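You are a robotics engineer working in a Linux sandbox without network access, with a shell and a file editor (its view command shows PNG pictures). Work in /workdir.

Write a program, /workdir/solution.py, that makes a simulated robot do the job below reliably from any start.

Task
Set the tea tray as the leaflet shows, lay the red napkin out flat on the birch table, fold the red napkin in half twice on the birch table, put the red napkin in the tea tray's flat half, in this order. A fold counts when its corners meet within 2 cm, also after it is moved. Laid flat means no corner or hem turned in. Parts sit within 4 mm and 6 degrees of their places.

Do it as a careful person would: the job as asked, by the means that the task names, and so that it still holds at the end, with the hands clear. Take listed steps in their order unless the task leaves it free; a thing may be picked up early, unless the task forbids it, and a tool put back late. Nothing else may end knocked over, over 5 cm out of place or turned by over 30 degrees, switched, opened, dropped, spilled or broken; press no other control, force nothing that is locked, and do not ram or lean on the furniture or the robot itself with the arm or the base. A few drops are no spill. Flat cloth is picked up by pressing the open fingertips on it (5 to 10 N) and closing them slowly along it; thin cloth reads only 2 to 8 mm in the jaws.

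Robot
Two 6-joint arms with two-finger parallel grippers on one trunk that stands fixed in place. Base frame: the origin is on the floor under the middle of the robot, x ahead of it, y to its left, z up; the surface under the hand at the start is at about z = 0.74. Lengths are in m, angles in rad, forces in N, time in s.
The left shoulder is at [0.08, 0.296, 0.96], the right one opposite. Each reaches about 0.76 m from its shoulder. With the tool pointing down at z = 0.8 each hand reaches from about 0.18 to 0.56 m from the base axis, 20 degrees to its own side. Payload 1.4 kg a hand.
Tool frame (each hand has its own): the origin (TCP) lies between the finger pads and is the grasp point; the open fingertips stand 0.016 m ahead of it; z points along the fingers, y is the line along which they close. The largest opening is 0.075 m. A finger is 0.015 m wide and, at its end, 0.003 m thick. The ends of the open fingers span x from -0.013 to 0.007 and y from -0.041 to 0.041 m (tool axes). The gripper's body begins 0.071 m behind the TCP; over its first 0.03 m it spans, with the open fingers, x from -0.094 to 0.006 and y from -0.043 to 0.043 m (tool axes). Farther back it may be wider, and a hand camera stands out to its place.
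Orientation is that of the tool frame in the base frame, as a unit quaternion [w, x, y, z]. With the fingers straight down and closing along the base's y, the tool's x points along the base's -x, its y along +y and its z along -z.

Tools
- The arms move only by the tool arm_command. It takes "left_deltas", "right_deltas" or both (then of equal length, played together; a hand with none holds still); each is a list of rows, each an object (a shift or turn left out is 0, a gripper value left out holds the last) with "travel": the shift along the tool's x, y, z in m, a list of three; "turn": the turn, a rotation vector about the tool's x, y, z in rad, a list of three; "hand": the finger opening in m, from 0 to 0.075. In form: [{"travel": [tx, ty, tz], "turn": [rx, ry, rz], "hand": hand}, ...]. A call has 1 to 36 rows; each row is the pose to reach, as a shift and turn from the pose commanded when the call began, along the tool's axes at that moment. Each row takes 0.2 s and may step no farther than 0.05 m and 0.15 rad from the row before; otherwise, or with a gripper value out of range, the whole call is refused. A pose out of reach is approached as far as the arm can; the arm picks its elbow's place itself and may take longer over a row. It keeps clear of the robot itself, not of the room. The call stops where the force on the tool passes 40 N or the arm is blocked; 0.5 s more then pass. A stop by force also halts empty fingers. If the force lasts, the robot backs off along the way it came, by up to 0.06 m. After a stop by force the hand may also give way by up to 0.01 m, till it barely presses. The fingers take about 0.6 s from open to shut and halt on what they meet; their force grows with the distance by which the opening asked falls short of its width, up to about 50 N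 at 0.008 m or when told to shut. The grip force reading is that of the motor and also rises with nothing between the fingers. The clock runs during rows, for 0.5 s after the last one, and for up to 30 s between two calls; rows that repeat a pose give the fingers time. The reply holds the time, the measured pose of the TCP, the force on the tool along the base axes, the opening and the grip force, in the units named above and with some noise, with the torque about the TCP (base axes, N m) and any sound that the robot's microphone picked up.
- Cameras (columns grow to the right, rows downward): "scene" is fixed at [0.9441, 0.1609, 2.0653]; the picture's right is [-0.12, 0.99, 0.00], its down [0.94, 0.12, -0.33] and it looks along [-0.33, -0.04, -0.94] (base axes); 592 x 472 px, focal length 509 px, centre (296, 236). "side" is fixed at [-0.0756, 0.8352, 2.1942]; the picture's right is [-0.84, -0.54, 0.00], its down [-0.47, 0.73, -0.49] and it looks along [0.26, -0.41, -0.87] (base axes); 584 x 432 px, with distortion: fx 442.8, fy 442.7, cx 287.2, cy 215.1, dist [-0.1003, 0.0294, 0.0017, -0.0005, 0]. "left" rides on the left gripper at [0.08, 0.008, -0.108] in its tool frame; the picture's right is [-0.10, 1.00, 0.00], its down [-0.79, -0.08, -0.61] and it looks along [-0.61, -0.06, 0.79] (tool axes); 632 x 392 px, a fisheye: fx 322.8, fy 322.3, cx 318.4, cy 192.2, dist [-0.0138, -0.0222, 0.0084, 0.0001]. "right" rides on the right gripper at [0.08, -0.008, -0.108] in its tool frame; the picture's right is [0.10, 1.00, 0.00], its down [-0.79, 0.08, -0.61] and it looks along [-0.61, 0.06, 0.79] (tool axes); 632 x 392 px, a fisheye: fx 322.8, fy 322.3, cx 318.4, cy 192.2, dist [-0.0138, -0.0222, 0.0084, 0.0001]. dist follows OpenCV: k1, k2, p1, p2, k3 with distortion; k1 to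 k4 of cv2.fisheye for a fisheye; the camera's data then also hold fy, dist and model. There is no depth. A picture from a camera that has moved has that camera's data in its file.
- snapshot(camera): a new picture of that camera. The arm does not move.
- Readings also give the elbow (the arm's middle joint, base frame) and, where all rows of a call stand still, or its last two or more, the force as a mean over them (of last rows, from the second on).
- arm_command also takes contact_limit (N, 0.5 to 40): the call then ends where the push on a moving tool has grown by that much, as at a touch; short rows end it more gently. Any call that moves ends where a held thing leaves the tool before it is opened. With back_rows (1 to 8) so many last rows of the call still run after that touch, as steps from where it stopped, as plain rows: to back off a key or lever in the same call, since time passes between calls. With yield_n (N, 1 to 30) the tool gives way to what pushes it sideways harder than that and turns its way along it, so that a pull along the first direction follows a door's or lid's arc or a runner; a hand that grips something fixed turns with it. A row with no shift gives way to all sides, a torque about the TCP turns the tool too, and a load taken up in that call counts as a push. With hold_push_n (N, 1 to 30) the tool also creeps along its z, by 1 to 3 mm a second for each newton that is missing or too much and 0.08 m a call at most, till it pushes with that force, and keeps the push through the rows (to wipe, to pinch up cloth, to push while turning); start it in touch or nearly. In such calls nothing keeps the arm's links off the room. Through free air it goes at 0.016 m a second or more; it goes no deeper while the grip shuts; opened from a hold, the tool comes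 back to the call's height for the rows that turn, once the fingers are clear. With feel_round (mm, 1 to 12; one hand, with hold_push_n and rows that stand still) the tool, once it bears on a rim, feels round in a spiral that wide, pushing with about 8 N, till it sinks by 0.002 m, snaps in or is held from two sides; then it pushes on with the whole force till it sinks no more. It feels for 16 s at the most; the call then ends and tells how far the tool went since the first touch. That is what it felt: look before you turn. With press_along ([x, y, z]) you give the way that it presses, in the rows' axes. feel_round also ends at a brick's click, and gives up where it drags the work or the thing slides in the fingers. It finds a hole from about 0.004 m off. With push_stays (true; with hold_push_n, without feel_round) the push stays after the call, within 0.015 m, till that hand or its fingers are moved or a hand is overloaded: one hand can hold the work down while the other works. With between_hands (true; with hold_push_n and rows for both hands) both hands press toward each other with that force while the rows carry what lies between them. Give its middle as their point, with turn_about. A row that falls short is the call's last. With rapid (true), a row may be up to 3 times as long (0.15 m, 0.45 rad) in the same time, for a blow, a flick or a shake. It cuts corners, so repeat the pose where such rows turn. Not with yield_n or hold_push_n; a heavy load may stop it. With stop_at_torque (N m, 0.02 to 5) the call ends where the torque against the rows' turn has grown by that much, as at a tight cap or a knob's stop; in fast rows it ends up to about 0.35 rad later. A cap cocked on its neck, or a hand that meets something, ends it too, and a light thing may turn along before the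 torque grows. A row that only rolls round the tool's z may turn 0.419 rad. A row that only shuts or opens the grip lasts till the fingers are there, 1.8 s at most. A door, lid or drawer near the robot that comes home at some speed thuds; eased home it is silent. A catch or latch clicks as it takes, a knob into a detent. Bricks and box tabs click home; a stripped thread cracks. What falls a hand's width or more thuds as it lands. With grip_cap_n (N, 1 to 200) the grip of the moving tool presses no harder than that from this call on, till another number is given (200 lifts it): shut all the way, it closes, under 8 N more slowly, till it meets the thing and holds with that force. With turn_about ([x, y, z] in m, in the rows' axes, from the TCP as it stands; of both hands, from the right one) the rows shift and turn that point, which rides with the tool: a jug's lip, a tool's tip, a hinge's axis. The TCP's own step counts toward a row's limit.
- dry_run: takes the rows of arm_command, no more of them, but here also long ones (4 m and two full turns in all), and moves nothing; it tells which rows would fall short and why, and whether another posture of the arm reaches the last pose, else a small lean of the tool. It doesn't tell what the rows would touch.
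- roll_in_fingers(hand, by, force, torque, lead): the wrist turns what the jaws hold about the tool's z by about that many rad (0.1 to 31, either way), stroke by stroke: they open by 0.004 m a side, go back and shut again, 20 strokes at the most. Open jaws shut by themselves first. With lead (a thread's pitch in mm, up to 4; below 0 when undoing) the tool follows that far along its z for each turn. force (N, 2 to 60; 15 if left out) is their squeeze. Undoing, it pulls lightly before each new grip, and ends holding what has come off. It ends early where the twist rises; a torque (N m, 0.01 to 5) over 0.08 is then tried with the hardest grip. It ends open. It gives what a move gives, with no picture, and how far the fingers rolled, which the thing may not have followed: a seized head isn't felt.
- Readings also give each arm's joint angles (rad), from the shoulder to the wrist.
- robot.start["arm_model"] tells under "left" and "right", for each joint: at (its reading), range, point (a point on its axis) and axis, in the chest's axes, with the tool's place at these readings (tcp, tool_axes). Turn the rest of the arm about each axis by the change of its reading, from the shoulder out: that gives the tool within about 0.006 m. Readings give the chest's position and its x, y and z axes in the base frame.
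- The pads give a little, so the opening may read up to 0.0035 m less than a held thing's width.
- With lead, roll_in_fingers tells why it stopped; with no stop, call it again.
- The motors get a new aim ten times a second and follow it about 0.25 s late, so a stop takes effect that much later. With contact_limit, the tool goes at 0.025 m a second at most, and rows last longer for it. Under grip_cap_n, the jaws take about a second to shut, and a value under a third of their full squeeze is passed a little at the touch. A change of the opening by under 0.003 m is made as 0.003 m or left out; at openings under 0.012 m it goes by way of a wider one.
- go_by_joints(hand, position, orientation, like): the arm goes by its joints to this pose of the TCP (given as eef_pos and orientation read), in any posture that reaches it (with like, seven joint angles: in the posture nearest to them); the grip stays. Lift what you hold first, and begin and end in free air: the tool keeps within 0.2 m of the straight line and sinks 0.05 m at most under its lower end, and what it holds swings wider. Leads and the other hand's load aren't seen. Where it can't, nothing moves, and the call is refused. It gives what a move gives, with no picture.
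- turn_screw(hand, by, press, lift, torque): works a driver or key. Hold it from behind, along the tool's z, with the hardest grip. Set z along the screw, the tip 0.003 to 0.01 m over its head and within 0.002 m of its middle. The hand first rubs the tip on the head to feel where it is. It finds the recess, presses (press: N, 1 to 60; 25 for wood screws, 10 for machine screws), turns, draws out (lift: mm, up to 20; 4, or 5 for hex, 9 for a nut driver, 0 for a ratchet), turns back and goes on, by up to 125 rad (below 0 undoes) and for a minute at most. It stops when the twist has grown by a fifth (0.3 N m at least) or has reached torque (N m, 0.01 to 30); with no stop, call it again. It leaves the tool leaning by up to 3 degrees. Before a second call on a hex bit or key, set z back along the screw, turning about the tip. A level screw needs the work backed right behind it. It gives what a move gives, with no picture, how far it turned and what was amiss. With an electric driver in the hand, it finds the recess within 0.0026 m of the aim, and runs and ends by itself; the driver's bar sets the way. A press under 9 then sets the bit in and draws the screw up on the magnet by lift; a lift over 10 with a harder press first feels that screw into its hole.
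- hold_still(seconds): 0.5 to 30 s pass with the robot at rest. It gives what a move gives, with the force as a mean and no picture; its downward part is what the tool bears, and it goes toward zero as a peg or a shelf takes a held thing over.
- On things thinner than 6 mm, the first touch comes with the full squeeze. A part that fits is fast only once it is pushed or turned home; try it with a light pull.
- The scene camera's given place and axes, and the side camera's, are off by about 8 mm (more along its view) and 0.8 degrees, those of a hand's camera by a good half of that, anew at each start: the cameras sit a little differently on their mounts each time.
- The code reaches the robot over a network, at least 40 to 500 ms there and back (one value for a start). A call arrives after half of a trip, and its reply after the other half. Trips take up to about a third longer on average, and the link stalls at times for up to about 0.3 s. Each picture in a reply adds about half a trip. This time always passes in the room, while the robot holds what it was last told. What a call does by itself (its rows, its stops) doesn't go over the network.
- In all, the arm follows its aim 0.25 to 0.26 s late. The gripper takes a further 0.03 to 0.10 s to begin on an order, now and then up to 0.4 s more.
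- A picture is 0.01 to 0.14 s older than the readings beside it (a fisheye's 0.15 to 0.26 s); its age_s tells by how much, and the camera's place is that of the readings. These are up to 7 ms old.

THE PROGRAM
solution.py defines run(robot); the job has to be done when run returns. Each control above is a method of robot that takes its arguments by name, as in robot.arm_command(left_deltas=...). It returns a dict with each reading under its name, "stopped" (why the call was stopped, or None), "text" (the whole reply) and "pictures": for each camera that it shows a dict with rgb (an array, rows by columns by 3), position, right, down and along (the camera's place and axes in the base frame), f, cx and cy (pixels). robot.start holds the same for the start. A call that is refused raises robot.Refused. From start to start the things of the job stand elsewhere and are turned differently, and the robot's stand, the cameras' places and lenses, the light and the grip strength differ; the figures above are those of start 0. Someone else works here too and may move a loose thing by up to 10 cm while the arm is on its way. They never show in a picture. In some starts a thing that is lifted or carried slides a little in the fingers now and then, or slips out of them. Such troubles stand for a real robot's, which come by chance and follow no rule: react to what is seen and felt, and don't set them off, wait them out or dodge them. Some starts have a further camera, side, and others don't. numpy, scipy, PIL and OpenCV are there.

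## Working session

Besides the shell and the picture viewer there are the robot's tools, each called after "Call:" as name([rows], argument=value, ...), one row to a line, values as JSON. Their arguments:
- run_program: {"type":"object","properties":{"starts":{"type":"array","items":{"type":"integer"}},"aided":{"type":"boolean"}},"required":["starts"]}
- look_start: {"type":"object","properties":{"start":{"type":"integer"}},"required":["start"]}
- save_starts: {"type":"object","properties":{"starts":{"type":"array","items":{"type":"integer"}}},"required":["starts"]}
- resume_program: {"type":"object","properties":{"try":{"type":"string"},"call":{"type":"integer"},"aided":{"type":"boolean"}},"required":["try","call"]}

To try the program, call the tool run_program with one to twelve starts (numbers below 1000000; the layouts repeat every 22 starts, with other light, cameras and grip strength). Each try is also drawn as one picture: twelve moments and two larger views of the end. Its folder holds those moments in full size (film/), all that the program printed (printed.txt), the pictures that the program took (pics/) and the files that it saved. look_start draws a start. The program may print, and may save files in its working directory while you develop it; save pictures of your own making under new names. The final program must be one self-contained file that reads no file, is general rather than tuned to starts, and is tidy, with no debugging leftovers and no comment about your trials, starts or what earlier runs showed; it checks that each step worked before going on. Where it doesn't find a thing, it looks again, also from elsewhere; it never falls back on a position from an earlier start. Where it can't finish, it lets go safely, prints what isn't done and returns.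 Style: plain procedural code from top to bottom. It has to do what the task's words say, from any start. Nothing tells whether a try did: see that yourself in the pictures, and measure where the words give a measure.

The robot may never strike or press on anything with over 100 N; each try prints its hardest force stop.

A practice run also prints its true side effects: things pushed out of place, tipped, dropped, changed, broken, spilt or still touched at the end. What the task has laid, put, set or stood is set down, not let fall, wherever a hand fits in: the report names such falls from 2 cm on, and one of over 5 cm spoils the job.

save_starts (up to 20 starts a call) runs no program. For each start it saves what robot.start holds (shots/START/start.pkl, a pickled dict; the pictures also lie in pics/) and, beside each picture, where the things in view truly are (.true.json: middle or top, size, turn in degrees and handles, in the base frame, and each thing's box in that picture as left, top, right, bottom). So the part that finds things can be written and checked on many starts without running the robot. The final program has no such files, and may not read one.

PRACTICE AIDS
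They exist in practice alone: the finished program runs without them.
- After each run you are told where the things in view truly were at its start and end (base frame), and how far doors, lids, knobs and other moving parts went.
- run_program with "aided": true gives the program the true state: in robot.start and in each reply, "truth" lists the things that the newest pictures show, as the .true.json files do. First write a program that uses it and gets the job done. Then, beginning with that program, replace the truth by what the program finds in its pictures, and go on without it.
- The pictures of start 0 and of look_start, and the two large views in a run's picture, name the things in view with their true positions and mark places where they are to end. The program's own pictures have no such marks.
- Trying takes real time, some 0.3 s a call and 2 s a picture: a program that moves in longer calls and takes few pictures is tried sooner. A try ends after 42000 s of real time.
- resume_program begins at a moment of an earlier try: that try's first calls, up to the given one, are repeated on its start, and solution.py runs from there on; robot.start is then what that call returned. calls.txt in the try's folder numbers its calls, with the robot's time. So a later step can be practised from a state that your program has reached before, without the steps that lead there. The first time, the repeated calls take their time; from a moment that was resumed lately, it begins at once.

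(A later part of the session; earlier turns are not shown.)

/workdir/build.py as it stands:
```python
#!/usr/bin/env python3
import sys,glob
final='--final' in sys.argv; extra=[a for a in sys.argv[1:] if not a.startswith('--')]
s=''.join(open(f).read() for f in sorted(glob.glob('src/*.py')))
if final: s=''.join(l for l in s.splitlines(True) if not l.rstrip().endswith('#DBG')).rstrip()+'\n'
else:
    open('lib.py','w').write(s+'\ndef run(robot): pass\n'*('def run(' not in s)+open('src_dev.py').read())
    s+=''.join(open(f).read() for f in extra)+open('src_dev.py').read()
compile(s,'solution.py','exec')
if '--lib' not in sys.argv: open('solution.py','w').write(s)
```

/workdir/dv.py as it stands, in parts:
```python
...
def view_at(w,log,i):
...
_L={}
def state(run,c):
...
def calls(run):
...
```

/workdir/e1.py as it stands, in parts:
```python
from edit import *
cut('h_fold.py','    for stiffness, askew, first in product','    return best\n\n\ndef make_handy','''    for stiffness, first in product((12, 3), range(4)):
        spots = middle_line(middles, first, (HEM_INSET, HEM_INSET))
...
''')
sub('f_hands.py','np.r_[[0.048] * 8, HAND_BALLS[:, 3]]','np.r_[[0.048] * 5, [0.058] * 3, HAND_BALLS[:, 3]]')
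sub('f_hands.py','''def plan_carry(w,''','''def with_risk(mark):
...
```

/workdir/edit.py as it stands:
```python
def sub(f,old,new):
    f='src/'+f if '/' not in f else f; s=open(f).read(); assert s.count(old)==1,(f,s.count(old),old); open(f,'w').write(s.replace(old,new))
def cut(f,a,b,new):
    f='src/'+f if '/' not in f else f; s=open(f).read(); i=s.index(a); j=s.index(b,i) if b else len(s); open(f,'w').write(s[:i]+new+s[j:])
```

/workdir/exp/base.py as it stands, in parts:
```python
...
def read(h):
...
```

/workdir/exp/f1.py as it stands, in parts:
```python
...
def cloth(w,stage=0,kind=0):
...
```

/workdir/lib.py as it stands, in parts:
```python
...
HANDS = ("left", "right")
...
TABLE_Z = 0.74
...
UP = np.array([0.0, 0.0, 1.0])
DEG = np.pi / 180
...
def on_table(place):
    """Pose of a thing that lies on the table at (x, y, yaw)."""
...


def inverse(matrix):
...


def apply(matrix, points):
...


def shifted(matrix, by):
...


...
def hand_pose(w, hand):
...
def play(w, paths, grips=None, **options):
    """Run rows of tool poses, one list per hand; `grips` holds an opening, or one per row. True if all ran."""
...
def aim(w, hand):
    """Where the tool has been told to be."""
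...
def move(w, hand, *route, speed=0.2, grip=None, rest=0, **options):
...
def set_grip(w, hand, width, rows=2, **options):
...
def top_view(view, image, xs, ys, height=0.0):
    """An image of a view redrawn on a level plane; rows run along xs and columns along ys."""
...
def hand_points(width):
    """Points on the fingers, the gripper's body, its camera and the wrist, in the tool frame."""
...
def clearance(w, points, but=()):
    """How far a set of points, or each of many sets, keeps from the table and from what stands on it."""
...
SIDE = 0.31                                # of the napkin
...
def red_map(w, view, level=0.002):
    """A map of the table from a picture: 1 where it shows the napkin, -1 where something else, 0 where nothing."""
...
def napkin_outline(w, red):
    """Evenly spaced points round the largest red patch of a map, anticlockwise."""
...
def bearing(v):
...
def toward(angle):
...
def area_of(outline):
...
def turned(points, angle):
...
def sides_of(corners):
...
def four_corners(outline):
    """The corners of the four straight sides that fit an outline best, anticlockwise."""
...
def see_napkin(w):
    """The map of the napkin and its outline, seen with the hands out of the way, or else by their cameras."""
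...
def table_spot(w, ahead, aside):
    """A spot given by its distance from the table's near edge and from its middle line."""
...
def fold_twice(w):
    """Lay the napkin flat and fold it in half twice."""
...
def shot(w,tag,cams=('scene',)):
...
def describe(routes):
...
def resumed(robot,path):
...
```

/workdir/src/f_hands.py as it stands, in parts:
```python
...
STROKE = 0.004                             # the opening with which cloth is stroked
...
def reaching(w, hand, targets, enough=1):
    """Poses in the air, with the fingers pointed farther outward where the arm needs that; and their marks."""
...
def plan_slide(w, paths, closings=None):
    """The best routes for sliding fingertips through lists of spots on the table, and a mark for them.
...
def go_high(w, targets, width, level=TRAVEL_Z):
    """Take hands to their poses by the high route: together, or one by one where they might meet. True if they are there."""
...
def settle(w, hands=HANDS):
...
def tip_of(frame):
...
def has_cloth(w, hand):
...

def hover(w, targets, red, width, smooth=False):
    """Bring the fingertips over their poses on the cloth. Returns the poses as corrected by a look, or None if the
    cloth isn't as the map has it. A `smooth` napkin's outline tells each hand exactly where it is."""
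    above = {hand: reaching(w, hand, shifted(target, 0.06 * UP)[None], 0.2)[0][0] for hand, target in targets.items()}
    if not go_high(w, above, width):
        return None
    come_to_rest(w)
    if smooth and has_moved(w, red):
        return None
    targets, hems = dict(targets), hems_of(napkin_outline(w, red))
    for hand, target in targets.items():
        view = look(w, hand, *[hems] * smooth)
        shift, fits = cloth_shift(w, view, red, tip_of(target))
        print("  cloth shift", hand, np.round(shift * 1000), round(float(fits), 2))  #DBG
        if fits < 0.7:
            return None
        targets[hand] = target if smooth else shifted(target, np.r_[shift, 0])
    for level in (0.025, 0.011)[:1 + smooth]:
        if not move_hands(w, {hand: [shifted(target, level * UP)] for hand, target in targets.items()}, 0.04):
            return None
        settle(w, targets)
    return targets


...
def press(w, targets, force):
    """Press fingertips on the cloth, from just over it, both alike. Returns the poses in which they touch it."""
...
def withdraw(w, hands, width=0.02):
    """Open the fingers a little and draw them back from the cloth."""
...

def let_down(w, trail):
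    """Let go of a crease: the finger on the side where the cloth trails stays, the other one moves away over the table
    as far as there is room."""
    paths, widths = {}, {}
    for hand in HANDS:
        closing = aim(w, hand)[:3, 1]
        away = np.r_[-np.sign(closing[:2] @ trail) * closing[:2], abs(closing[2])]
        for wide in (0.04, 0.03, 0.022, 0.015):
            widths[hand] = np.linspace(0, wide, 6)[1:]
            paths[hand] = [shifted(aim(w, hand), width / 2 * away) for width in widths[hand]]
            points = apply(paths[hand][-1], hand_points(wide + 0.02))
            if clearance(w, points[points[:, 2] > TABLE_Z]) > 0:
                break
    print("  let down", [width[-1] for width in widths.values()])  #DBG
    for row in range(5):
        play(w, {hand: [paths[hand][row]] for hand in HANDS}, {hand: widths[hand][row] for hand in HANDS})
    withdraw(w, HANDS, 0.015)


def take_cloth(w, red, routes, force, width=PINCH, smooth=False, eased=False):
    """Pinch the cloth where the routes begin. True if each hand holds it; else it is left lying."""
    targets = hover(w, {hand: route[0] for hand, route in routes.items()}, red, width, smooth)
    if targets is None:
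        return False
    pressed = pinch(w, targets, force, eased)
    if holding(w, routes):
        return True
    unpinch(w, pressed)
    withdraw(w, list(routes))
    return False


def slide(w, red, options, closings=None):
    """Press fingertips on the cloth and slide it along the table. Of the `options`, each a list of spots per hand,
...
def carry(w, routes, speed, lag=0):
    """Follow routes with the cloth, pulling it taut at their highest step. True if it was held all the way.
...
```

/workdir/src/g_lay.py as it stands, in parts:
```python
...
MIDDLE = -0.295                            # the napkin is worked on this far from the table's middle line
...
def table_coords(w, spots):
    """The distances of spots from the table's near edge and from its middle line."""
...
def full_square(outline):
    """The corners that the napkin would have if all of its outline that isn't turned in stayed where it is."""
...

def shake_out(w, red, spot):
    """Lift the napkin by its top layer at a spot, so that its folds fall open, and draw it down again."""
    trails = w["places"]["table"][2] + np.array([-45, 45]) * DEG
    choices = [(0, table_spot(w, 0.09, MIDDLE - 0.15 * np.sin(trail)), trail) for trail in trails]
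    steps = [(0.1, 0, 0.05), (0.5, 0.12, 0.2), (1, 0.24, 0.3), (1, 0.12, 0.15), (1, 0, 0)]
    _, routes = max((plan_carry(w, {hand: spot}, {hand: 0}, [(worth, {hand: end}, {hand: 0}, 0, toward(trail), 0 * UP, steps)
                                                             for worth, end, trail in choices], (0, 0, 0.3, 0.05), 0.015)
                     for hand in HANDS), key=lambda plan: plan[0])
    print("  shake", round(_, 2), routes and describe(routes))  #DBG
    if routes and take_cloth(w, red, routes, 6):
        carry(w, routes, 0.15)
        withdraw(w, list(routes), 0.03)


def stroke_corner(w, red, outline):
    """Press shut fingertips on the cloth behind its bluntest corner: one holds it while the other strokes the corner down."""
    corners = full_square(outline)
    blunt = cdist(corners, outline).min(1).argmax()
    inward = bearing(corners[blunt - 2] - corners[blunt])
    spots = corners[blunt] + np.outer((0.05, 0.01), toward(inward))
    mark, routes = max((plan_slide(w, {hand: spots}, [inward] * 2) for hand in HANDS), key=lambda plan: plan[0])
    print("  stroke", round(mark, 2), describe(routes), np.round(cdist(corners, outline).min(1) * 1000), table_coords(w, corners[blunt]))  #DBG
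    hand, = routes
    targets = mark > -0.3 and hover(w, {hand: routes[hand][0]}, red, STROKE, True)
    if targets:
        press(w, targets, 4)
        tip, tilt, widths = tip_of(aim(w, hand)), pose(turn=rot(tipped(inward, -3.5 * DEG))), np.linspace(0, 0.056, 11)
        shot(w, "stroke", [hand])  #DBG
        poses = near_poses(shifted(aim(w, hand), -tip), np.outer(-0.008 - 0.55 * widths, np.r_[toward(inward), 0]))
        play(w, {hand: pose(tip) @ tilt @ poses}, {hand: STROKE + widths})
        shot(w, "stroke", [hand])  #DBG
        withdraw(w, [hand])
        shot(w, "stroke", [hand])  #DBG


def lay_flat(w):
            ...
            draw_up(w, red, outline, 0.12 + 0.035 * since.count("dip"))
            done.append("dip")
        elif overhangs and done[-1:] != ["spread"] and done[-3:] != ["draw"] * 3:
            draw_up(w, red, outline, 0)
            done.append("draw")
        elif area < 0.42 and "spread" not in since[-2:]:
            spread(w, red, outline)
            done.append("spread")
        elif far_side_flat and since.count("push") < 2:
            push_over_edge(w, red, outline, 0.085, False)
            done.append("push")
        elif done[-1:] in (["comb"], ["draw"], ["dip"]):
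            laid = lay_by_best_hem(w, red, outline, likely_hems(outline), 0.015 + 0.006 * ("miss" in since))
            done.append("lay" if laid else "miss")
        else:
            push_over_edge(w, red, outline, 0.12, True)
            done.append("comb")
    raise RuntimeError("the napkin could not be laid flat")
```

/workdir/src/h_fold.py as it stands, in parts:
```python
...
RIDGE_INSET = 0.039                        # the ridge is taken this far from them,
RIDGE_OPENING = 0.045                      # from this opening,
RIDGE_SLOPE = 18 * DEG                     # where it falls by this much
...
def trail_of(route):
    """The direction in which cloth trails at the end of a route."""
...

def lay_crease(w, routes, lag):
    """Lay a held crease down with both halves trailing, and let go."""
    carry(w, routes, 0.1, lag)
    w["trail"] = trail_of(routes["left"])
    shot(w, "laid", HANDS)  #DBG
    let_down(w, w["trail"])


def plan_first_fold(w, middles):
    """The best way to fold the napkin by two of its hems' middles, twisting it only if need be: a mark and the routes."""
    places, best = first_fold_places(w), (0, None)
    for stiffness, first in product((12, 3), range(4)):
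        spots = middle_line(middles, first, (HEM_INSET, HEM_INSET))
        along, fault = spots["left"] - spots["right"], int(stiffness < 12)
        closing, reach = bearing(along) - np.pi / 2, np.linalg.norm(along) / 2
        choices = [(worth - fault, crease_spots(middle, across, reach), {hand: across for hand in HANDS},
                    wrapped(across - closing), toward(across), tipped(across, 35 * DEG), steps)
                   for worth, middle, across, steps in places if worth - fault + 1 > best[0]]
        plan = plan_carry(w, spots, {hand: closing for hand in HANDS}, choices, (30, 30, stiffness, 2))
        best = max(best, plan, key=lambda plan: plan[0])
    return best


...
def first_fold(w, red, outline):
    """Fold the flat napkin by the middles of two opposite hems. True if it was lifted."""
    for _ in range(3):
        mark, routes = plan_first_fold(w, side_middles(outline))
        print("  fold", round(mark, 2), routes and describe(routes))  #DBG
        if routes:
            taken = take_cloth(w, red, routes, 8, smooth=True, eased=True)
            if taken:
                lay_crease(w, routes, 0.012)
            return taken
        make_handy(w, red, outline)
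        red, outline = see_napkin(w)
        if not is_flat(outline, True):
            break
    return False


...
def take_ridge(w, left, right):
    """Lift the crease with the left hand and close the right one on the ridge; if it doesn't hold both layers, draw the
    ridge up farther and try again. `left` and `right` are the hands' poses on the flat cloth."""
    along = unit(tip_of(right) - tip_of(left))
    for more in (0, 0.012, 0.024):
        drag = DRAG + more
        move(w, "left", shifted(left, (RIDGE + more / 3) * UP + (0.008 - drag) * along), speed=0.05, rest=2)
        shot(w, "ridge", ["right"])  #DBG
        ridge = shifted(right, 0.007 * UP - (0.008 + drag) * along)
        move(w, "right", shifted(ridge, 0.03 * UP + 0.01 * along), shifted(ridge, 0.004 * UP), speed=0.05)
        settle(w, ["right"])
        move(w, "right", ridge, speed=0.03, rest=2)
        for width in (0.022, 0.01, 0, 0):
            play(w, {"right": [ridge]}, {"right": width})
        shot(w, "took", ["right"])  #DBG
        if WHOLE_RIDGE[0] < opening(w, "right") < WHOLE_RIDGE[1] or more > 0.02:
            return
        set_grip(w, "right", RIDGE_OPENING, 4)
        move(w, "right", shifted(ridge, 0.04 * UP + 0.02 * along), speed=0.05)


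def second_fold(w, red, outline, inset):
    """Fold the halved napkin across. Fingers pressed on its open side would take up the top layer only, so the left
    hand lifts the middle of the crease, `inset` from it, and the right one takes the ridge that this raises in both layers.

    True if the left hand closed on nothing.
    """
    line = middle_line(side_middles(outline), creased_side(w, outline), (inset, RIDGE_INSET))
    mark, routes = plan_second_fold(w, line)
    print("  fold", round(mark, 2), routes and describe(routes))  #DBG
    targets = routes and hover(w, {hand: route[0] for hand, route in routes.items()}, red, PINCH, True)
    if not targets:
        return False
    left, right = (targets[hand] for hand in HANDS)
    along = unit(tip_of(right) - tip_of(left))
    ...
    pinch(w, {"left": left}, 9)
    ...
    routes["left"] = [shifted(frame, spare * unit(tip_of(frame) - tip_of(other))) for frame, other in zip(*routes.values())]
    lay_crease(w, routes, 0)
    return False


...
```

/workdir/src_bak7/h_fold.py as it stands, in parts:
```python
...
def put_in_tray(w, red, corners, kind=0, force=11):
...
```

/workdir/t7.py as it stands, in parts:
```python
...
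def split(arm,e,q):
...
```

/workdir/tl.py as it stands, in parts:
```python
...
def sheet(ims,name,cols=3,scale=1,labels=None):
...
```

View /workdir/v/a.png

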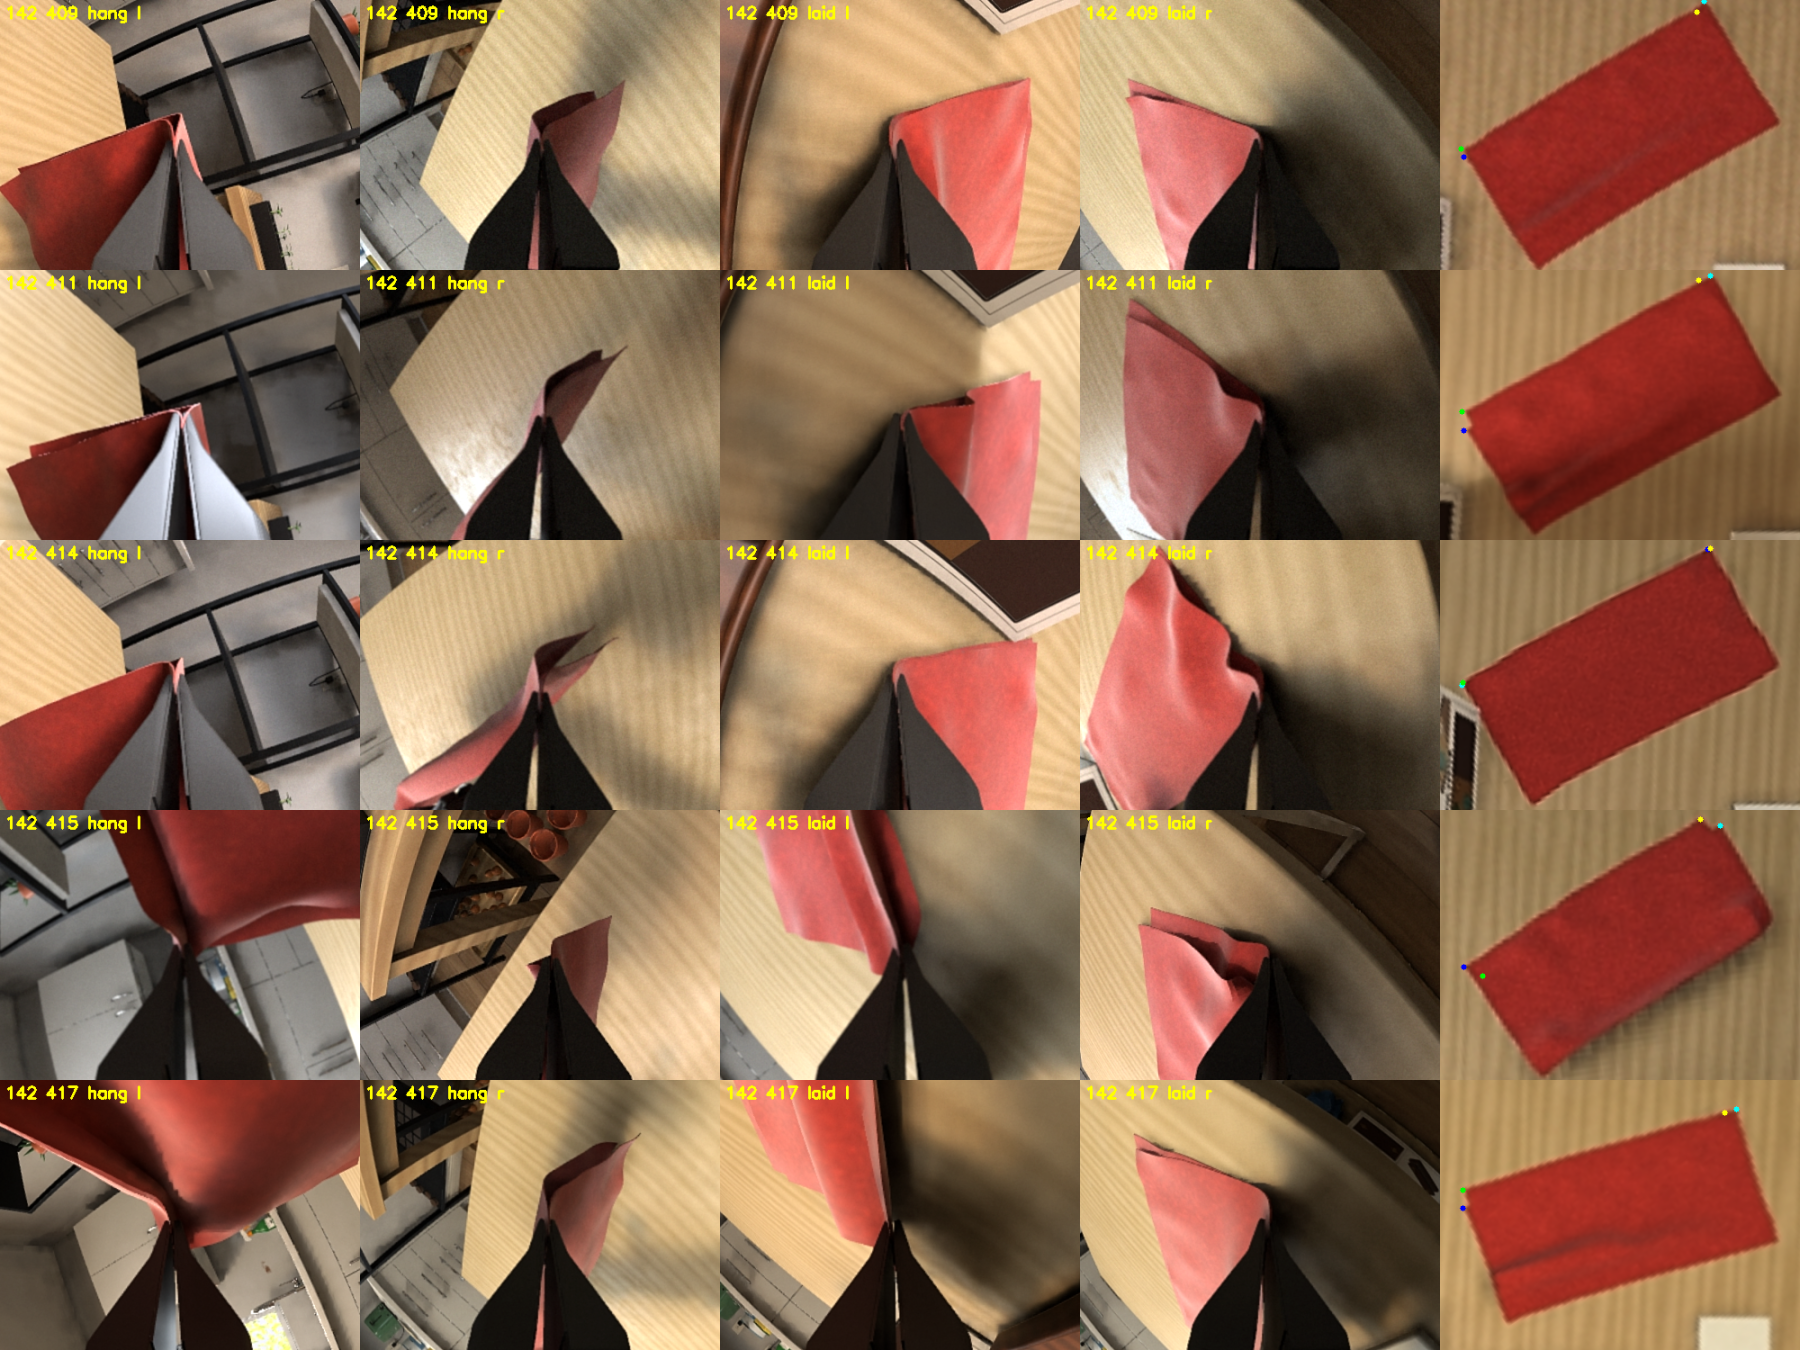

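```bash
cd /workdir && cat t135.py; grep -n "CHECKPOINT flat\|stroke" runs/142_start425/dbg.txt | head -12; grep -n "CHECKPOINT flat" runs/142_start408/dbg.txt | tail -9; cat exp/q3.py | head -30; sed -n 441,461p runs/142_start425/dbg.txt | grep hem | cut -c1-200;  sed -n 506,527p runs/142_start408/dbg.txt | grep hem | cut -c1-200
```

```text
# t135.py RUN calls corner : close views round a true corner
from dv import *
import sys,dv
run=sys.argv[1]; ims=[];L=[];k=int(sys.argv[3]); cs=calls(run); log=dv._L[run][0]
for c in map(int,sys.argv[2].split(',')):
    w=state(run,min(cs,key=lambda x:abs(x-c))); v=view_at(w,log,c); T=alltruth(log); tb=w['places']['table']
    p=apply(on_table(tb)@inverse(on_table(np.r_[T['birch table']['top'][:2],0])),v['truth']['red napkin']['own_corners'])[k]
    px=project(v,p); s=160 if v['name'] in HANDS else 40
    im=cv2.resize(cv2.getRectSubPix(np.uint8(np.clip(255*(v['rgb']/255)**.8,0,255)),(s,s),tuple(map(float,px))),(320,320),interpolation=cv2.INTER_CUBIC); cv2.circle(im,(160,160),3,(0,0,255),-1); ims.append(im); L.append(f'{c} {v["name"]}')
sheet(ims,'a',5,1,L)
342:CHECKPOINT flat0 call 510 t 669.3
348:CHECKPOINT flat1 call 526 t 703.0
356:CHECKPOINT flat2 call 543 t 737.1
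363:CHECKPOINT flat3 call 558 t 763.4
382:CHECKPOINT flat4 call 596 t 821.1
388:CHECKPOINT flat5 call 612 t 848.6
394:CHECKPOINT flat6 call 627 t 874.1
402:CHECKPOINT flat7 call 644 t 903.6
408:CHECKPOINT flat8 call 659 t 932.5
414:CHECKPOINT flat9 call 675 t 959.2
422:CHECKPOINT flat10 call 692 t 993.9
428:CHECKPOINT flat11 call 707 t 1022.8
465:CHECKPOINT flat9 call 848 t 1542.1
471:CHECKPOINT flat10 call 864 t 1574.4
479:CHECKPOINT flat11 call 882 t 1612.9
485:CHECKPOINT flat12 call 898 t 1647.7
493:CHECKPOINT flat13 call 915 t 1684.2
499:CHECKPOINT flat14 call 931 t 1718.5
505:CHECKPOINT flat15 call 947 t 1749.6
526:CHECKPOINT flat16 call 990 t 1826.9
532:CHECKPOINT flat17 call 1006 t 1861.3
VARIANTS={135:{},136:dict(roll=-.4),137:dict(roll=1.),138:dict(early=1),139:dict(path=[(1,1),(.8,.93),(.6,.84),(.35,.5),(.12,.12),(0,0)]),140:dict(path=[(1,1),(.8,.7),(.6,.42),(.35,.2),(.12,.06),(0,0)])}
def stagger(w,tag):
    c=tcorners(w); s=''
    for h in HANDS:
        t=tip_of(hand_pose(w,h)); d=np.linalg.norm(c-t,axis=1); o=np.sort(np.argsort(d)[:2]); s+=f' {h[0]} {np.round(d[o]*1000)} w{opening(w,h)} z{(t[2]-.74)*1000:.0f}'
    print(tag,s); return s
def run(robot):
    V=VARIANTS[run_number()]; W=V.get('W',.055); w=resumed(robot,'/workdir/runs/123_start360/w_flat5.pkl')
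    red=red_map(w,take(w,'scene')); outline=napkin_outline(w,red)
    mark,routes=plan_first_fold(w,side_middles(outline)); print(mark,describe(routes))
    if 'path' in V:
        for h in HANDS:
            end=routes[h][-1]; far=np.r_[trail_of(routes[h])*V.get('far',.2),0]
            routes[h][-6:]=reaching(w,h,np.array([shifted(end,a*far+b*HANG*UP) for a,b in V['path']]))[0]
    if 'roll' in V:
        for i in range(3,len(routes['left'])-1):
            f=routes['left'][i]; al=unit(tip_of(f)-tip_of(routes['right'][i])); k=max(0,np.arccos(-f[2,2])-40*DEG)*V['roll']
            y=f[:3,1]*np.sign(f[2,1]); routes['left'][i]=f@pose(turn=rot(UP*k*np.sign(np.cross(f[:3,2],y)@al)))
    print('mark',route_mark(w,routes))
    targets=hover(w,{h:r[0] for h,r in routes.items()},red,W,True)
    touching=press(w,targets,8); pressed={h:(aim(w,h),opening(w,h)) for h in targets}
    for x in np.linspace(W,.016,6)[1:]:
        play(w,{h:[f] for h,(f,_) in pressed.items()},{h:x for h in pressed},grip_cap_n=200)
    move_hands(w,{h:[shifted(f,.004*UP)] for h,f in touching.items()},.03,rest=2)
    play(w,{h:[aim(w,h)] for h in HANDS},{h:.008 for h in pressed})
    move_hands(w,{h:[pressing(w,h,f,3)] for h,f in touching.items()},.03,rest=1)
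    for x in (0,0): play(w,{h:[aim(w,h)] for h in HANDS},{h:x for h in pressed})
    out=stagger(w,'shut')
    move_hands(w,{h:[shifted(f,.004*UP)] for h,f in touching.items()},.05)
    if 'early' in V:
  hem 0.63 [[0.05, -0.41], [0.35, -0.43]] -inf None
  hem 0.57 [[0.06, -0.11], [0.05, -0.41]] 0.78 {'l': [(-92, 30), (-74, 30)], 'r': [(83, 0), (-269, 0)]}
  hem 0.16 [[0.35, -0.43], [0.36, -0.15]] -inf None
  hem 0.14 [[0.35, -0.43], [0.34, -0.12]] -inf None
  hem 0.55 [[0.35, -0.11], [0.04, -0.12]] -0.72 {'l': [(-11, 40), (61, 10)], 'r': [(2, 10), (-269, 10)]}
  hem 0.45 [[0.04, -0.12], [0.04, -0.42]] 1.0 {'l': [(-88, 0), (-89, 0)], 'r': [(90, 0), (-269, 0)]}
  hem 0.23 [[0.35, -0.4], [0.35, -0.11]] -0.56 {'r': [(-68, 20), (-254, 20)], 'l': [(-71, 40), (61, 0)]}
  hem 0.17 [[0.04, -0.42], [0.33, -0.42]] -inf None
```

```bash
cd /workdir && python3 t132.py 142_start425 625 628 | cut -c1-200; cat > t142.py <<'E'
# t142.py RUN:call,... cols scale: top views (u,v frame) with true corners
from dv import *
import sys,dv
ims=[];L=[]
for a in sys.argv[1].split(','):
    run,c=a.split(':'); c=int(c); cs=calls(run); log=dv._L[run][0]; w=state(run,min(cs,key=lambda x:abs(x-c))); v=view_at(w,log,c); T=v['truth']; tb=w['places']['table']
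    m=table_spot(w,.17,-.28); res=.001; xs=m[0]+np.arange(.24,-.24,-res)[:480]; ys=m[1]+np.arange(.25,-.25,-res)[:500]
    im=np.clip(top_view(v,v['rgb'],xs,ys,.004),0,255); im=np.uint8(255*(im/255)**1.2).copy()
    if T:
        p=apply(on_table(tb)@inverse(on_table(np.r_[T['birch table']['top'][:2],0])),T['red napkin']['own_corners'])
        for i,q in enumerate(p): cv2.circle(im,(int((ys[0]-q[1])/res),int((xs[0]-q[0])/res)),3,[(0,0,255),(255,255,0),(0,255,255),(0,255,0)][i],-1)
    ims.append(im); L.append(a)
sheet(ims,'a',int(sys.argv[2]),float(sys.argv[3]),L)
E
python3 t142.py 142_start425:543,142_start425:558,142_start425:596,142_start425:627,142_start408:864,142_start408:947,142_start408:990,141_start397:621 4 0.8
```

```text
[[0.395, -0.039], [0.682, -0.069], [0.702, -0.361], [0.387, -0.346]]
625 arm_ 874.1   0,  0, 1 |   0,  0, 1 |   0,  0, 1 |   0,  0, 1 | top 8 0.0748 0.0751 0.1 0.1
626 snap None   0,  0, 1 |   0,  0, 1 |   0,  0, 1 |   0,  0, 1 | top 8 None None None None
627 snap None   0,  0, 1 |   0,  0, 1 |   0,  0, 1 |   0,  0, 1 | top 8 None None None None
```

View /workdir/v/a.png

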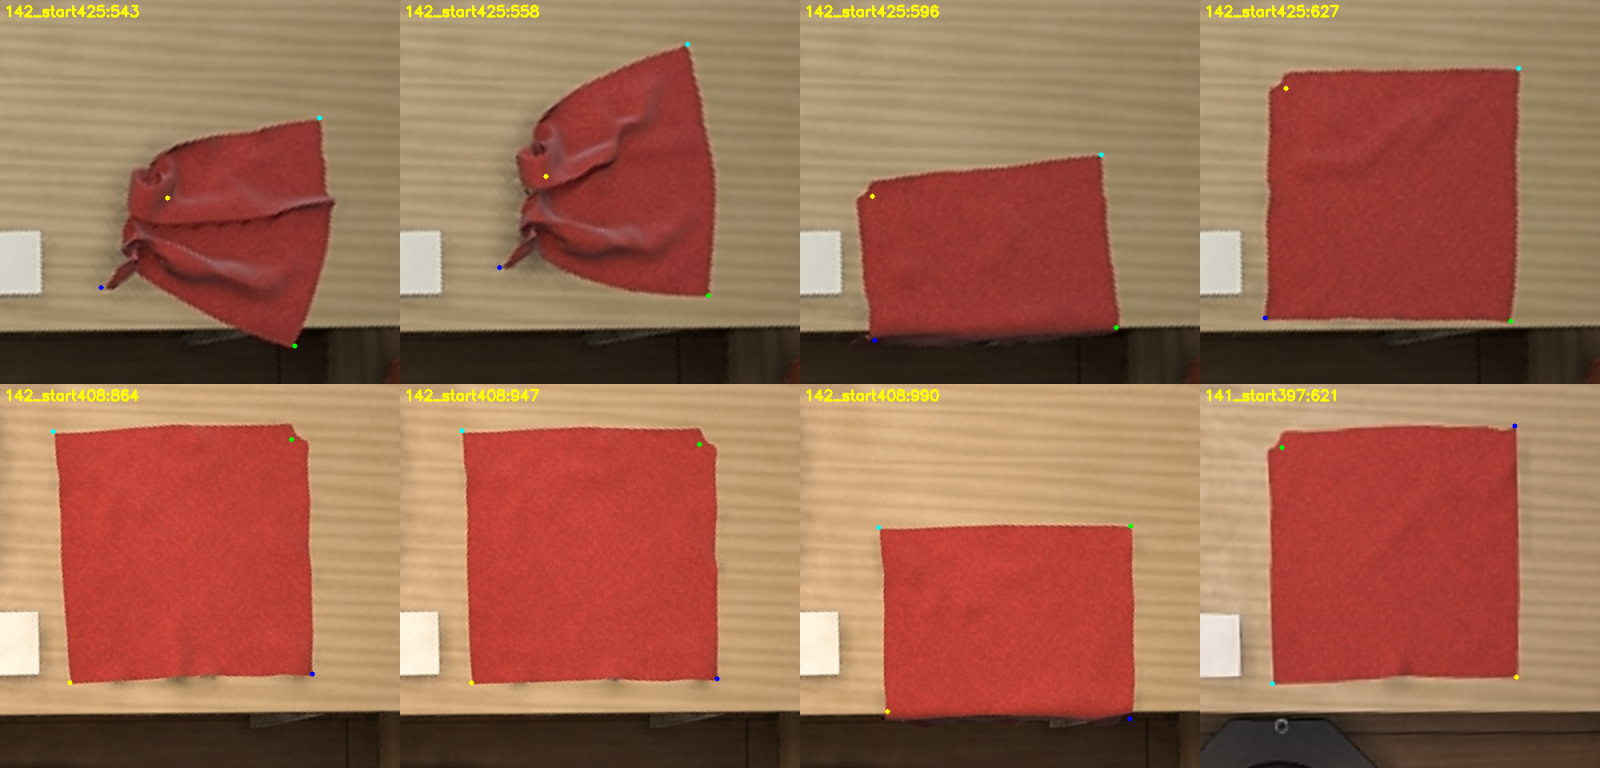

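```bash
cd /workdir && grep -n "^def high_route" -A32 src/d_parts.py; grep -n "^def play" -A95 src/a_base.py
```

```text
556:def high_route(w, hand, target, level=TRAVEL_Z):
557-    """Poses that lead up over all that stands on the table, across by the joints, and down to a pose."""
558-    corners = [shifted(end, UP * max(0, level - end[2, 3])) for end in (aim(w, hand), target)]
559-    for index, corner in enumerate(corners):
560-        drawn_back = [corner @ pose((0, 0, -back)) for back in np.arange(0, 0.1, 0.01)]
561-        corners[index] = max(drawn_back, key=lambda end: min(0.05, joint_room(w, hand, end)))
562-    across = [[shifted(step, share * UP * max(0, level - 0.02 - step[2, 3])) for share in (1, 0.7, 0.4, 0)]
563-              for step in by_joints(w, hand, corners, np.linspace(0, 1, 7))]
564-    return [max(steps, key=lambda step: min(0.02, joint_room(w, hand, step))) for steps in across] + [target]
565-
566-
567-def travel(w, hand, target, **options):
568-    """Go to a pose by the high route, and come to rest. True if the hand has got there."""
569-    done = any(move(w, hand, *high_route(w, hand, target), **options) for _ in range(3))
570-    come_to_rest(w)
571-    return done
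572-
573-
574-def holds(w, hand):
575-    return abs(opening(w, hand) + 0.001 - 2 * PARTS[w["held"][hand][0]]["grip"][0]) < 0.005
576-
577-
578-def let_go(w, hand):
579-    """Open the fingers and draw the hand up from the part that it held."""
580-    name, _ = w["held"].pop(hand)
581-    set_grip(w, hand, wide_for(name))
582-    move(w, hand, shifted(aim(w, hand), UP * rise_for(name)), speed=0.08)
583-    come_to_rest(w)
584-
585-
586-def pick(w, hand, name):
587-    """Take a loose part and lift it a little. True if it is in the hand."""
588-    def above(gap):
196:def play(w, paths, grips=None, **options):
197-    """Run rows of tool poses, one list per hand; `grips` holds an opening, or one per row. True if all ran."""
198-    count = max(len(path) for path in paths.values())
199-    for first in range(0, count, 36):
200-        rows = {}
201-        for hand, path in paths.items():
202-            rows[hand + "_deltas"] = []
203-            origin = inverse(w["commanded"][hand])
204-            for index in range(first, min(first + 36, count)):
205-                w["commanded"][hand] = rolled_back(w["arms"][hand], as_read(w, hand, path[min(index, len(path) - 1)]))
206-                step = origin @ w["commanded"][hand]
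207-                row = {"travel": step[:3, 3].tolist(), "turn": rotvec(step[:3, :3]).tolist()}
208-                if grips and hand in grips:
209-                    row["hand"] = float(np.clip(np.broadcast_to(grips[hand], count)[index], 0, OPEN))
210-                rows[hand + "_deltas"].append(row)
211-        w["reading"] = w["robot"].arm_command(**rows, **options)
212-        cut_short = bool(w["reading"]["stopped"]) or "out of reach" in w["reading"]["text"]
213-        if cut_short or "hold_push_n" in options:
214-            for hand in paths:
215-                w["commanded"][hand] = read_pose(w, hand)
216-        if cut_short:
217-            return False
218-    return True
219-
220-
221-def aim(w, hand):
222-    """Where the tool has been told to be."""
223-    commanded = w["commanded"][hand]
224-    return best_correction(w, hand, solve_joints(w["arms"][hand], commanded)) @ commanded
225-
226-
227-def rows_along(routes, speed):
228-    """Rows that lead each hand through its list of poses, in step, with a soft start and end."""
229-    legs = [max(max(apart(a, b)[0] / speed, apart(a, b)[1] / min(0.6, 5 * speed)) for a, b in pairs) + 1e-6
230-            for pairs in zip(*[zip(route, route[1:]) for route in routes.values()])]
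231-    marks = np.r_[0, np.cumsum(legs)]
232-    count = int(np.ceil(marks[-1] / 0.2))
233-    pace = np.r_[0.5, np.ones(count - 1), 0.5] if count > 1 else np.ones(1)
234-    steps = np.interp(np.cumsum(pace) / pace.sum() * marks[-1], marks, np.arange(len(marks)))
235-    legs = np.minimum(steps.astype(int), len(legs) - 1)
236-    return {hand: [between(route[leg], route[leg + 1], step - leg) for step, leg in zip(steps, legs)]
237-            for hand, route in routes.items()}
238-
239-
240-def move_hands(w, routes, speed=0.2, grips=None, rest=0, **options):
241-    """Move one or both hands through their lists of poses."""
242-    paths = rows_along({hand: [aim(w, hand)] + list(route) for hand, route in routes.items()}, speed)
243-    return play(w, {hand: path + path[-1:] * rest for hand, path in paths.items()}, grips, **options)
244-
245-
246-def move(w, hand, *route, speed=0.2, grip=None, rest=0, **options):
247-    return move_hands(w, {hand: route}, speed, None if grip is None else {hand: grip}, rest, **options)
248-
249-
250-def come_to_rest(w):
251-    """Wait till the soft joints have stopped creeping."""
252-    for _ in range(5):
253-        before = [read_pose(w, hand) for hand in HANDS]
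254-        w["reading"] = w["robot"].hold_still(seconds=0.5)
255-        if max(apart(a, read_pose(w, hand))[0] for a, hand in zip(before, HANDS)) < 0.0003:
256-            break
257-
258-
259-def sink_to(w, hand, target, **options):
260-    """Go down to a pose and rest there. Friction leaves the joints off their aim, by the same amount after each
261-    such descent, so from here on the reading is taken for the aim."""
262-    done = move(w, hand, target, speed=0.04, **options)
263-    come_to_rest(w)
264-    w["commanded"][hand] = read_pose(w, hand)
265-    print("    sunk", np.round((hand_pose(w, hand)[:3, 3] - target[:3, 3]) * 1000, 1))  #DBG
266-    return done
267-
268-
269-def come_down(w, hand, target, grip=None):
270-    """Reach a pose in free air from above, with every joint coming from the same side as the last time."""
271-    aside = 0.008 * unit(np.cross(UP, target[:3, 3] - w["arms"][hand]["base"]))
272-    move(w, hand, shifted(target, 0.012 * UP + aside), shifted(target, 0.012 * UP), speed=0.06, grip=grip)
273-    return sink_to(w, hand, target)
274-
275-
276-def set_grip(w, hand, width, rows=2, **options):
277-    return play(w, {hand: [aim(w, hand)] * rows}, {hand: width}, **options)
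278-
279-
280-def make_world(robot):
281-    w = {"robot": robot, "reading": robot.start, "arms": {hand: make_arm(robot.start, hand) for hand in HANDS},
282-         "errors": {hand: np.zeros(len(ARM_SIGMA)) for hand in HANDS},
283-         "local": {hand: np.eye(4) for hand in HANDS}, "parts": {}, "set": [], "held": {}, "steps done": 0,
284-         "fixed": [name for name in robot.start["pictures"] if name not in HANDS]}
285-    w["errors"].update({name: np.zeros(6) for name in w["fixed"]})
286-    w["commanded"] = {hand: read_pose(w, hand) for hand in HANDS}
287-    w["mounts"] = {hand: inverse(read_pose(w, hand)) @ stated_pose(robot.start["pictures"][hand]) for hand in HANDS}
288-    return w
289-
```

```bash
cd /workdir && python3 - <<'E'
from edit import *
cut('f_hands.py','def let_down(w, trail):','def take_cloth(','''def let_down(w, hands):
    """Let go of a crease: the finger on the side where the cloth trails stays, the other one moves away over the table
    as far as there is room."""
    paths, widths = {}, {}
    for hand in hands:
        closing = aim(w, hand)[:3, 1]
        away = np.r_[-np.sign(closing[:2] @ w["trail"]) * closing[:2], abs(closing[2])]
        for wide in (0.04, 0.03, 0.022, 0.015):
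            widths[hand] = np.linspace(0, wide, 6)[1:]
            paths[hand] = [shifted(aim(w, hand), width / 2 * away) for width in widths[hand]]
            points = apply(paths[hand][-1], hand_points(wide + 0.02))
            if clearance(w, points[points[:, 2] > TABLE_Z]) > 0:
                break
    print("  let down", [width[-1] for width in widths.values()])  #DBG
    for row in range(5):
        play(w, {hand: [paths[hand][row]] for hand in hands}, {hand: widths[hand][row] for hand in hands})
    withdraw(w, hands, 0.015)


''')
cut('h_fold.py','def lay_crease(w, routes, lag):','def plan_first_fold(','''def lay_crease(w, routes, lag=0):
    """Bring a held crease down to the table with both halves trailing."""
    carry(w, routes, 0.1, lag)
    w["trail"] = trail_of(routes["left"])
    shot(w, "laid", HANDS)  #DBG


def smooth_top(w):
    """Stroke the top layer taut from where the left hand holds the crease, since it tends to lie in a wave there."""
    spots = tip_of(hand_pose(w, "left"))[:2] + np.outer((0.085, 0.12), turned(w["trail"], -10 * DEG))
    mark, routes = plan_slide(w, {"right": spots})
    print("  smooth", round(mark, 2), describe(routes))  #DBG
    start, end = (shifted(frame, 0.002 * UP) for frame in routes["right"])
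    if mark > -0.5 and go_high(w, {"right": poised(w, "right", start)}, STROKE):
        move(w, "right", shifted(start, 0.011 * UP), speed=0.04)
        settle(w, ["right"])
        press(w, {"right": start}, 3)
        shot(w, "smooth", ["right"])  #DBG
        move(w, "right", shifted(aim(w, "right"), (end - start)[:3, 3]), speed=0.03, rest=2)
        shot(w, "smooth", ["right"]); print("  slid", np.round((hand_pose(w, "right") - start)[:3, 3] * 1000), np.round((end - start)[:3, 3] * 1000))  #DBG
        withdraw(w, ["right"], STROKE)


''')
sub('h_fold.py','''                lay_crease(w, routes, 0.012)
''','''                lay_crease(w, routes, 0.012)
                let_down(w, ["right"])
                if has_cloth(w, "left"):
                    smooth_top(w)
                let_down(w, ["left"])
''')
sub('h_fold.py','''    lay_crease(w, routes, 0)
''','''    lay_crease(w, routes)
    let_down(w, HANDS)
''')
sub('f_hands.py','''def hover(w, targets''','''def poised(w, hand, target):
    """A pose in the air over one on the cloth."""
    return reaching(w, hand, shifted(target, 0.06 * UP)[None], 0.2)[0][0]


def hover(w, targets''')
sub('f_hands.py','''    above = {hand: reaching(w, hand, shifted(target, 0.06 * UP)[None], 0.2)[0][0] for hand, target in targets.items()}
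    if not go_high(w, above, width):''','''    if not go_high(w, {hand: poised(w, hand, target) for hand, target in targets.items()}, width):''')
sub('h_fold.py','RIDGE_OPENING = 0.045 ','RIDGE_OPENING = 0.068 ')
sub('h_fold.py','''        settle(w, ["right"])
        move(w, "right", ridge, speed=0.03, rest=2)
''','''        shot(w, "astride", ["right"])  #DBG
        set_grip(w, "right", 0.045)
        settle(w, ["right"])
        move(w, "right", ridge, speed=0.03, rest=2)
''')
sub('g_lay.py','''def shake_out(w, red, spot):''','''def turn_napkin(w, red, outline, sense):
    """Give the spread napkin a quarter turn, anticlockwise if `sense` is 1, in two slides with a hand on each side."""
    turn = sense * np.pi / 4
    for _ in range(2):
        centres = np.linspace(full_square(outline).mean(0), table_spot(w, 0.185, MIDDLE - 0.01), 3)
        slide(w, red, [{hand: centres + side * radius * toward(np.pi / 2 + lead + np.array([-0.5, 0, 0.5]) * turn)
                        for hand, side in zip(HANDS, (1, -1))} for radius in (0.12, 0.09) for lead in (0, 20 * DEG)])
        red, outline = see_napkin(w)
        shot(w, "turn", w["fixed"][:1])  #DBG
        askew = w["places"]["table"][2] - bearing(sides_of(full_square(outline))[0])
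        turn = sense * min(sense * askew % (np.pi / 2), 60 * DEG)


def bluntest_corner(outline):
    """The corners that a nearly flat napkin should have, anticlockwise from the one of which most is missing."""
    corners = full_square(outline)
    return np.roll(corners, -cdist(corners, outline).min(1).argmax(), 0)


def far_dog_ear(outline):
    """1 if a nearly flat napkin has its far left corner turned in, -1 if its far right one, else 0."""
    corners = bluntest_corner(outline)
    ahead, aside = corners[0] - corners.mean(0)
    return np.sign(aside) * (ahead > 0 and area_of(outline) > 0.92 * SIDE ** 2 and cdist(corners[:1], outline).min() > 0.0135)


def shake_out(w, red, spot):''')
sub('g_lay.py','''    corners = full_square(outline)
    blunt = cdist(corners, outline).min(1).argmax()
    inward = bearing(corners[blunt - 2] - corners[blunt])
    spots = corners[blunt] + np''','''    corners = bluntest_corner(outline)
    inward = bearing(corners[2] - corners[0])
    spots = corners[0] + np''')
sub('g_lay.py','table_coords(w, corners[blunt]))','table_coords(w, corners[0]))')
sub('g_lay.py','''        elif far_side_flat and since.count("push") < 2:
''','''        elif far_dog_ear(outline) and since.count("turn") < 2:
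            turn_napkin(w, red, outline, far_dog_ear(outline))
            done.append("turn")
        elif far_side_flat and since.count("push") < 2 + since.count("turn"):
''')
E
cat > exp/r1.py <<'E'
def run(robot):
    w=resumed(robot,'/workdir/runs/142_start425/w_flat6.pkl')
    fold_twice(w); put_in_tray(w)
E
./build.py exp/r1.py && cat > t143.py <<'E'
# t143.py RUNS: far_dog_ear on every logged FLAT state with area>.9
from dv import *
import sys,dv
from multiprocessing import Pool
def f(d):
    run=d[5:]; out=''
    L=open(d+'/dbg.txt').read().split('\n'); C=[(int(L[i-1].split()[3]),l) for i,l in enumerate(L) if l.startswith('FLAT') and float(l.split()[2])>.9]
    for c,l in C:
        w=state(run,c); v=view_at(w,dv._L[run][0],c); o=napkin_outline(w,red_map(w,v)); k=bluntest_corner(o)
        out+=f" {c}:{'o' if table_coords(w,o)[:,0].min()<.004 else ''}{'F' if k[0,0]>k[:,0].mean() else 'n'}{cdist(k[:1],o).min()*1000:.0f}{'*' if far_dog_ear(o) else ''}"
    dv._L.clear(); return run+out
if __name__=='__main__':
    with Pool(2) as p:
        for o in p.imap(f,sum([sorted(glob.glob(f'runs/{r}*')) for r in sys.argv[1].split(',')],[])): print(o)
E
python3 t143.py 141,142
cat > t144.py <<'E'
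# smooth_top plans at each logged 'laid' of fold 1
from dv import *
import sys,dv
for d in sorted(glob.glob('runs/14[12]*')):
    run=d[5:]; S=[(int(l.split()[1]),l.split()[2]) for l in open(d+'/dbg.txt') if l.startswith('SHOT')]
    if not any(t=='fold1' for c,t in S): continue
    e=[c for c,t in S if t=='fold1'][0]; c=[c for c,t in S if t=='laid' and c<e][-1]; w=state(run,c)
    spots = tip_of(hand_pose(w, "left"))[:2] + np.outer((0.085, 0.12), turned(w["trail"], -10 * DEG)); m,R=plan_slide(w, {"right": spots}); print(run[9:],round(m,2),describe(R)['r'][0],end='; '); dv._L.clear()
E
python3 t144.py
```

```text
141_start396 522:F8
141_start397 605:oF26* 621:F16* 646:F17* 697:oF17* 713:F17* 771:oF14* 787:F17* 839:oF14* 855:F17* 906:oF18* 921:F17*
141_start398 596:F8
141_start399 542:F9
141_start400 615:on21 630:F7
141_start401 540:on9 556:n9
141_start402 631:oF11 645:F12
141_start403 675:oF16* 690:F21* 712:on43 742:oF7 757:F9 776:oF15* 792:F10
141_start404 566:F6
141_start405 576:n8
141_start406 646:oF7 662:F20* 698:oF9 716:F8
141_start407 1125:oF12 1139:F11
142_start408 536:F4 848:on36 864:F17* 898:F16* 931:oF16* 947:F16* 1006:n6
142_start409 519:F20* 553:F7
142_start410 591:F5
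142_start411 561:F50* 619:n7
142_start412 529:F9
142_start413 625:n8
142_start414 546:oF6 562:F6
142_start415 541:oF6 559:n9 966:oF7 982:F17*
142_start416 559:oF6 575:F21* 609:oF33* 625:F6
142_start417 557:oF5 574:F7
142_start425 612:oF19* 627:F18* 644:on31 659:oF17* 675:F20* 692:oF15* 722:oF19* 740:F20* 798:oF23* 813:F24* 831:on33 846:on34 861:oF21* 875:F22* 893:oF16* 924:oF20*
142_start429 611:on17 627:F8
396 0.57 (30, 20); 398 0.56 (-105, 20); 399 0.26 (30, 40); 400 0.31 (60, 40); 401 0.47 (60, 30); 402 0.3 (45, 40); 403 0.45 (30, 30); 404 0.57 (15, 20); 405 0.29 (45, 40); 406 0.46 (45, 30); 407 0.33 (30, 30); 408 0.31 (45, 40); 409 0.29 (45, 40); 410 0.47 (30, 30); 411 0.28 (45, 40); 412 0.3 (45, 40); 413 0.57 (30, 20); 414 0.3 (45, 40); 415 0.46 (30, 30); 416 0.3 (45, 40); 417 0.31 (45, 40); 429 0.31 (45, 40); 
```

```bash
cd /workdir && python3 - <<'E'
from edit import *
cut('g_lay.py','def bluntest_corner(outline):','def shake_out(','''def far_dog_ear(outline):
    """1 if a nearly flat napkin has its far left corner turned in, -1 if its far right one, else 0."""
    corners = four_corners(outline)
    (ahead, aside), missing = (corners - corners.mean(0)).T, cdist(corners, outline).min(1)
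    blunt = np.argmax(missing * (ahead > 0))
    return np.sign(aside[blunt]) * (missing[blunt] > 0.0135 and area_of(outline) > 0.92 * SIDE ** 2)


''')
sub('g_lay.py','''    corners = bluntest_corner(outline)
    inward = bearing(corners[2] - corners[0])
    spots = corners[0] + np''','''    corners = full_square(outline)
    blunt = cdist(corners, outline).min(1).argmax()
    inward = bearing(corners[blunt - 2] - corners[blunt])
    spots = corners[blunt] + np''')
sub('g_lay.py','table_coords(w, corners[0]))','table_coords(w, corners[blunt]))')
sub('./t143.py','k=bluntest_corner(o)','k=four_corners(o); k=np.roll(k,-cdist(k,o).min(1).argmax(),0)')
E
./build.py exp/r1.py && python3 t143.py 141,142 | grep '\*'
```

```text
141_start397 605:oF16* 621:F15* 646:F17* 697:oF17* 713:F18* 771:oF17* 787:F18* 839:oF18* 855:F17* 906:oF17* 921:F18*
141_start403 675:oF14* 690:F10 712:oF7 742:oF6 757:F6 776:oF5 792:n6
142_start408 536:F6 848:oF18* 864:F18* 898:F18* 931:oF17* 947:F17* 1006:F7
142_start411 561:F32* 619:F10
142_start425 612:oF17* 627:F16* 644:oF17* 659:oF18* 675:F17* 692:oF17* 722:oF17* 740:F19* 798:oF17* 813:F17* 831:oF17* 846:oF18* 861:oF18* 875:F18* 893:oF18* 924:oF18*
```

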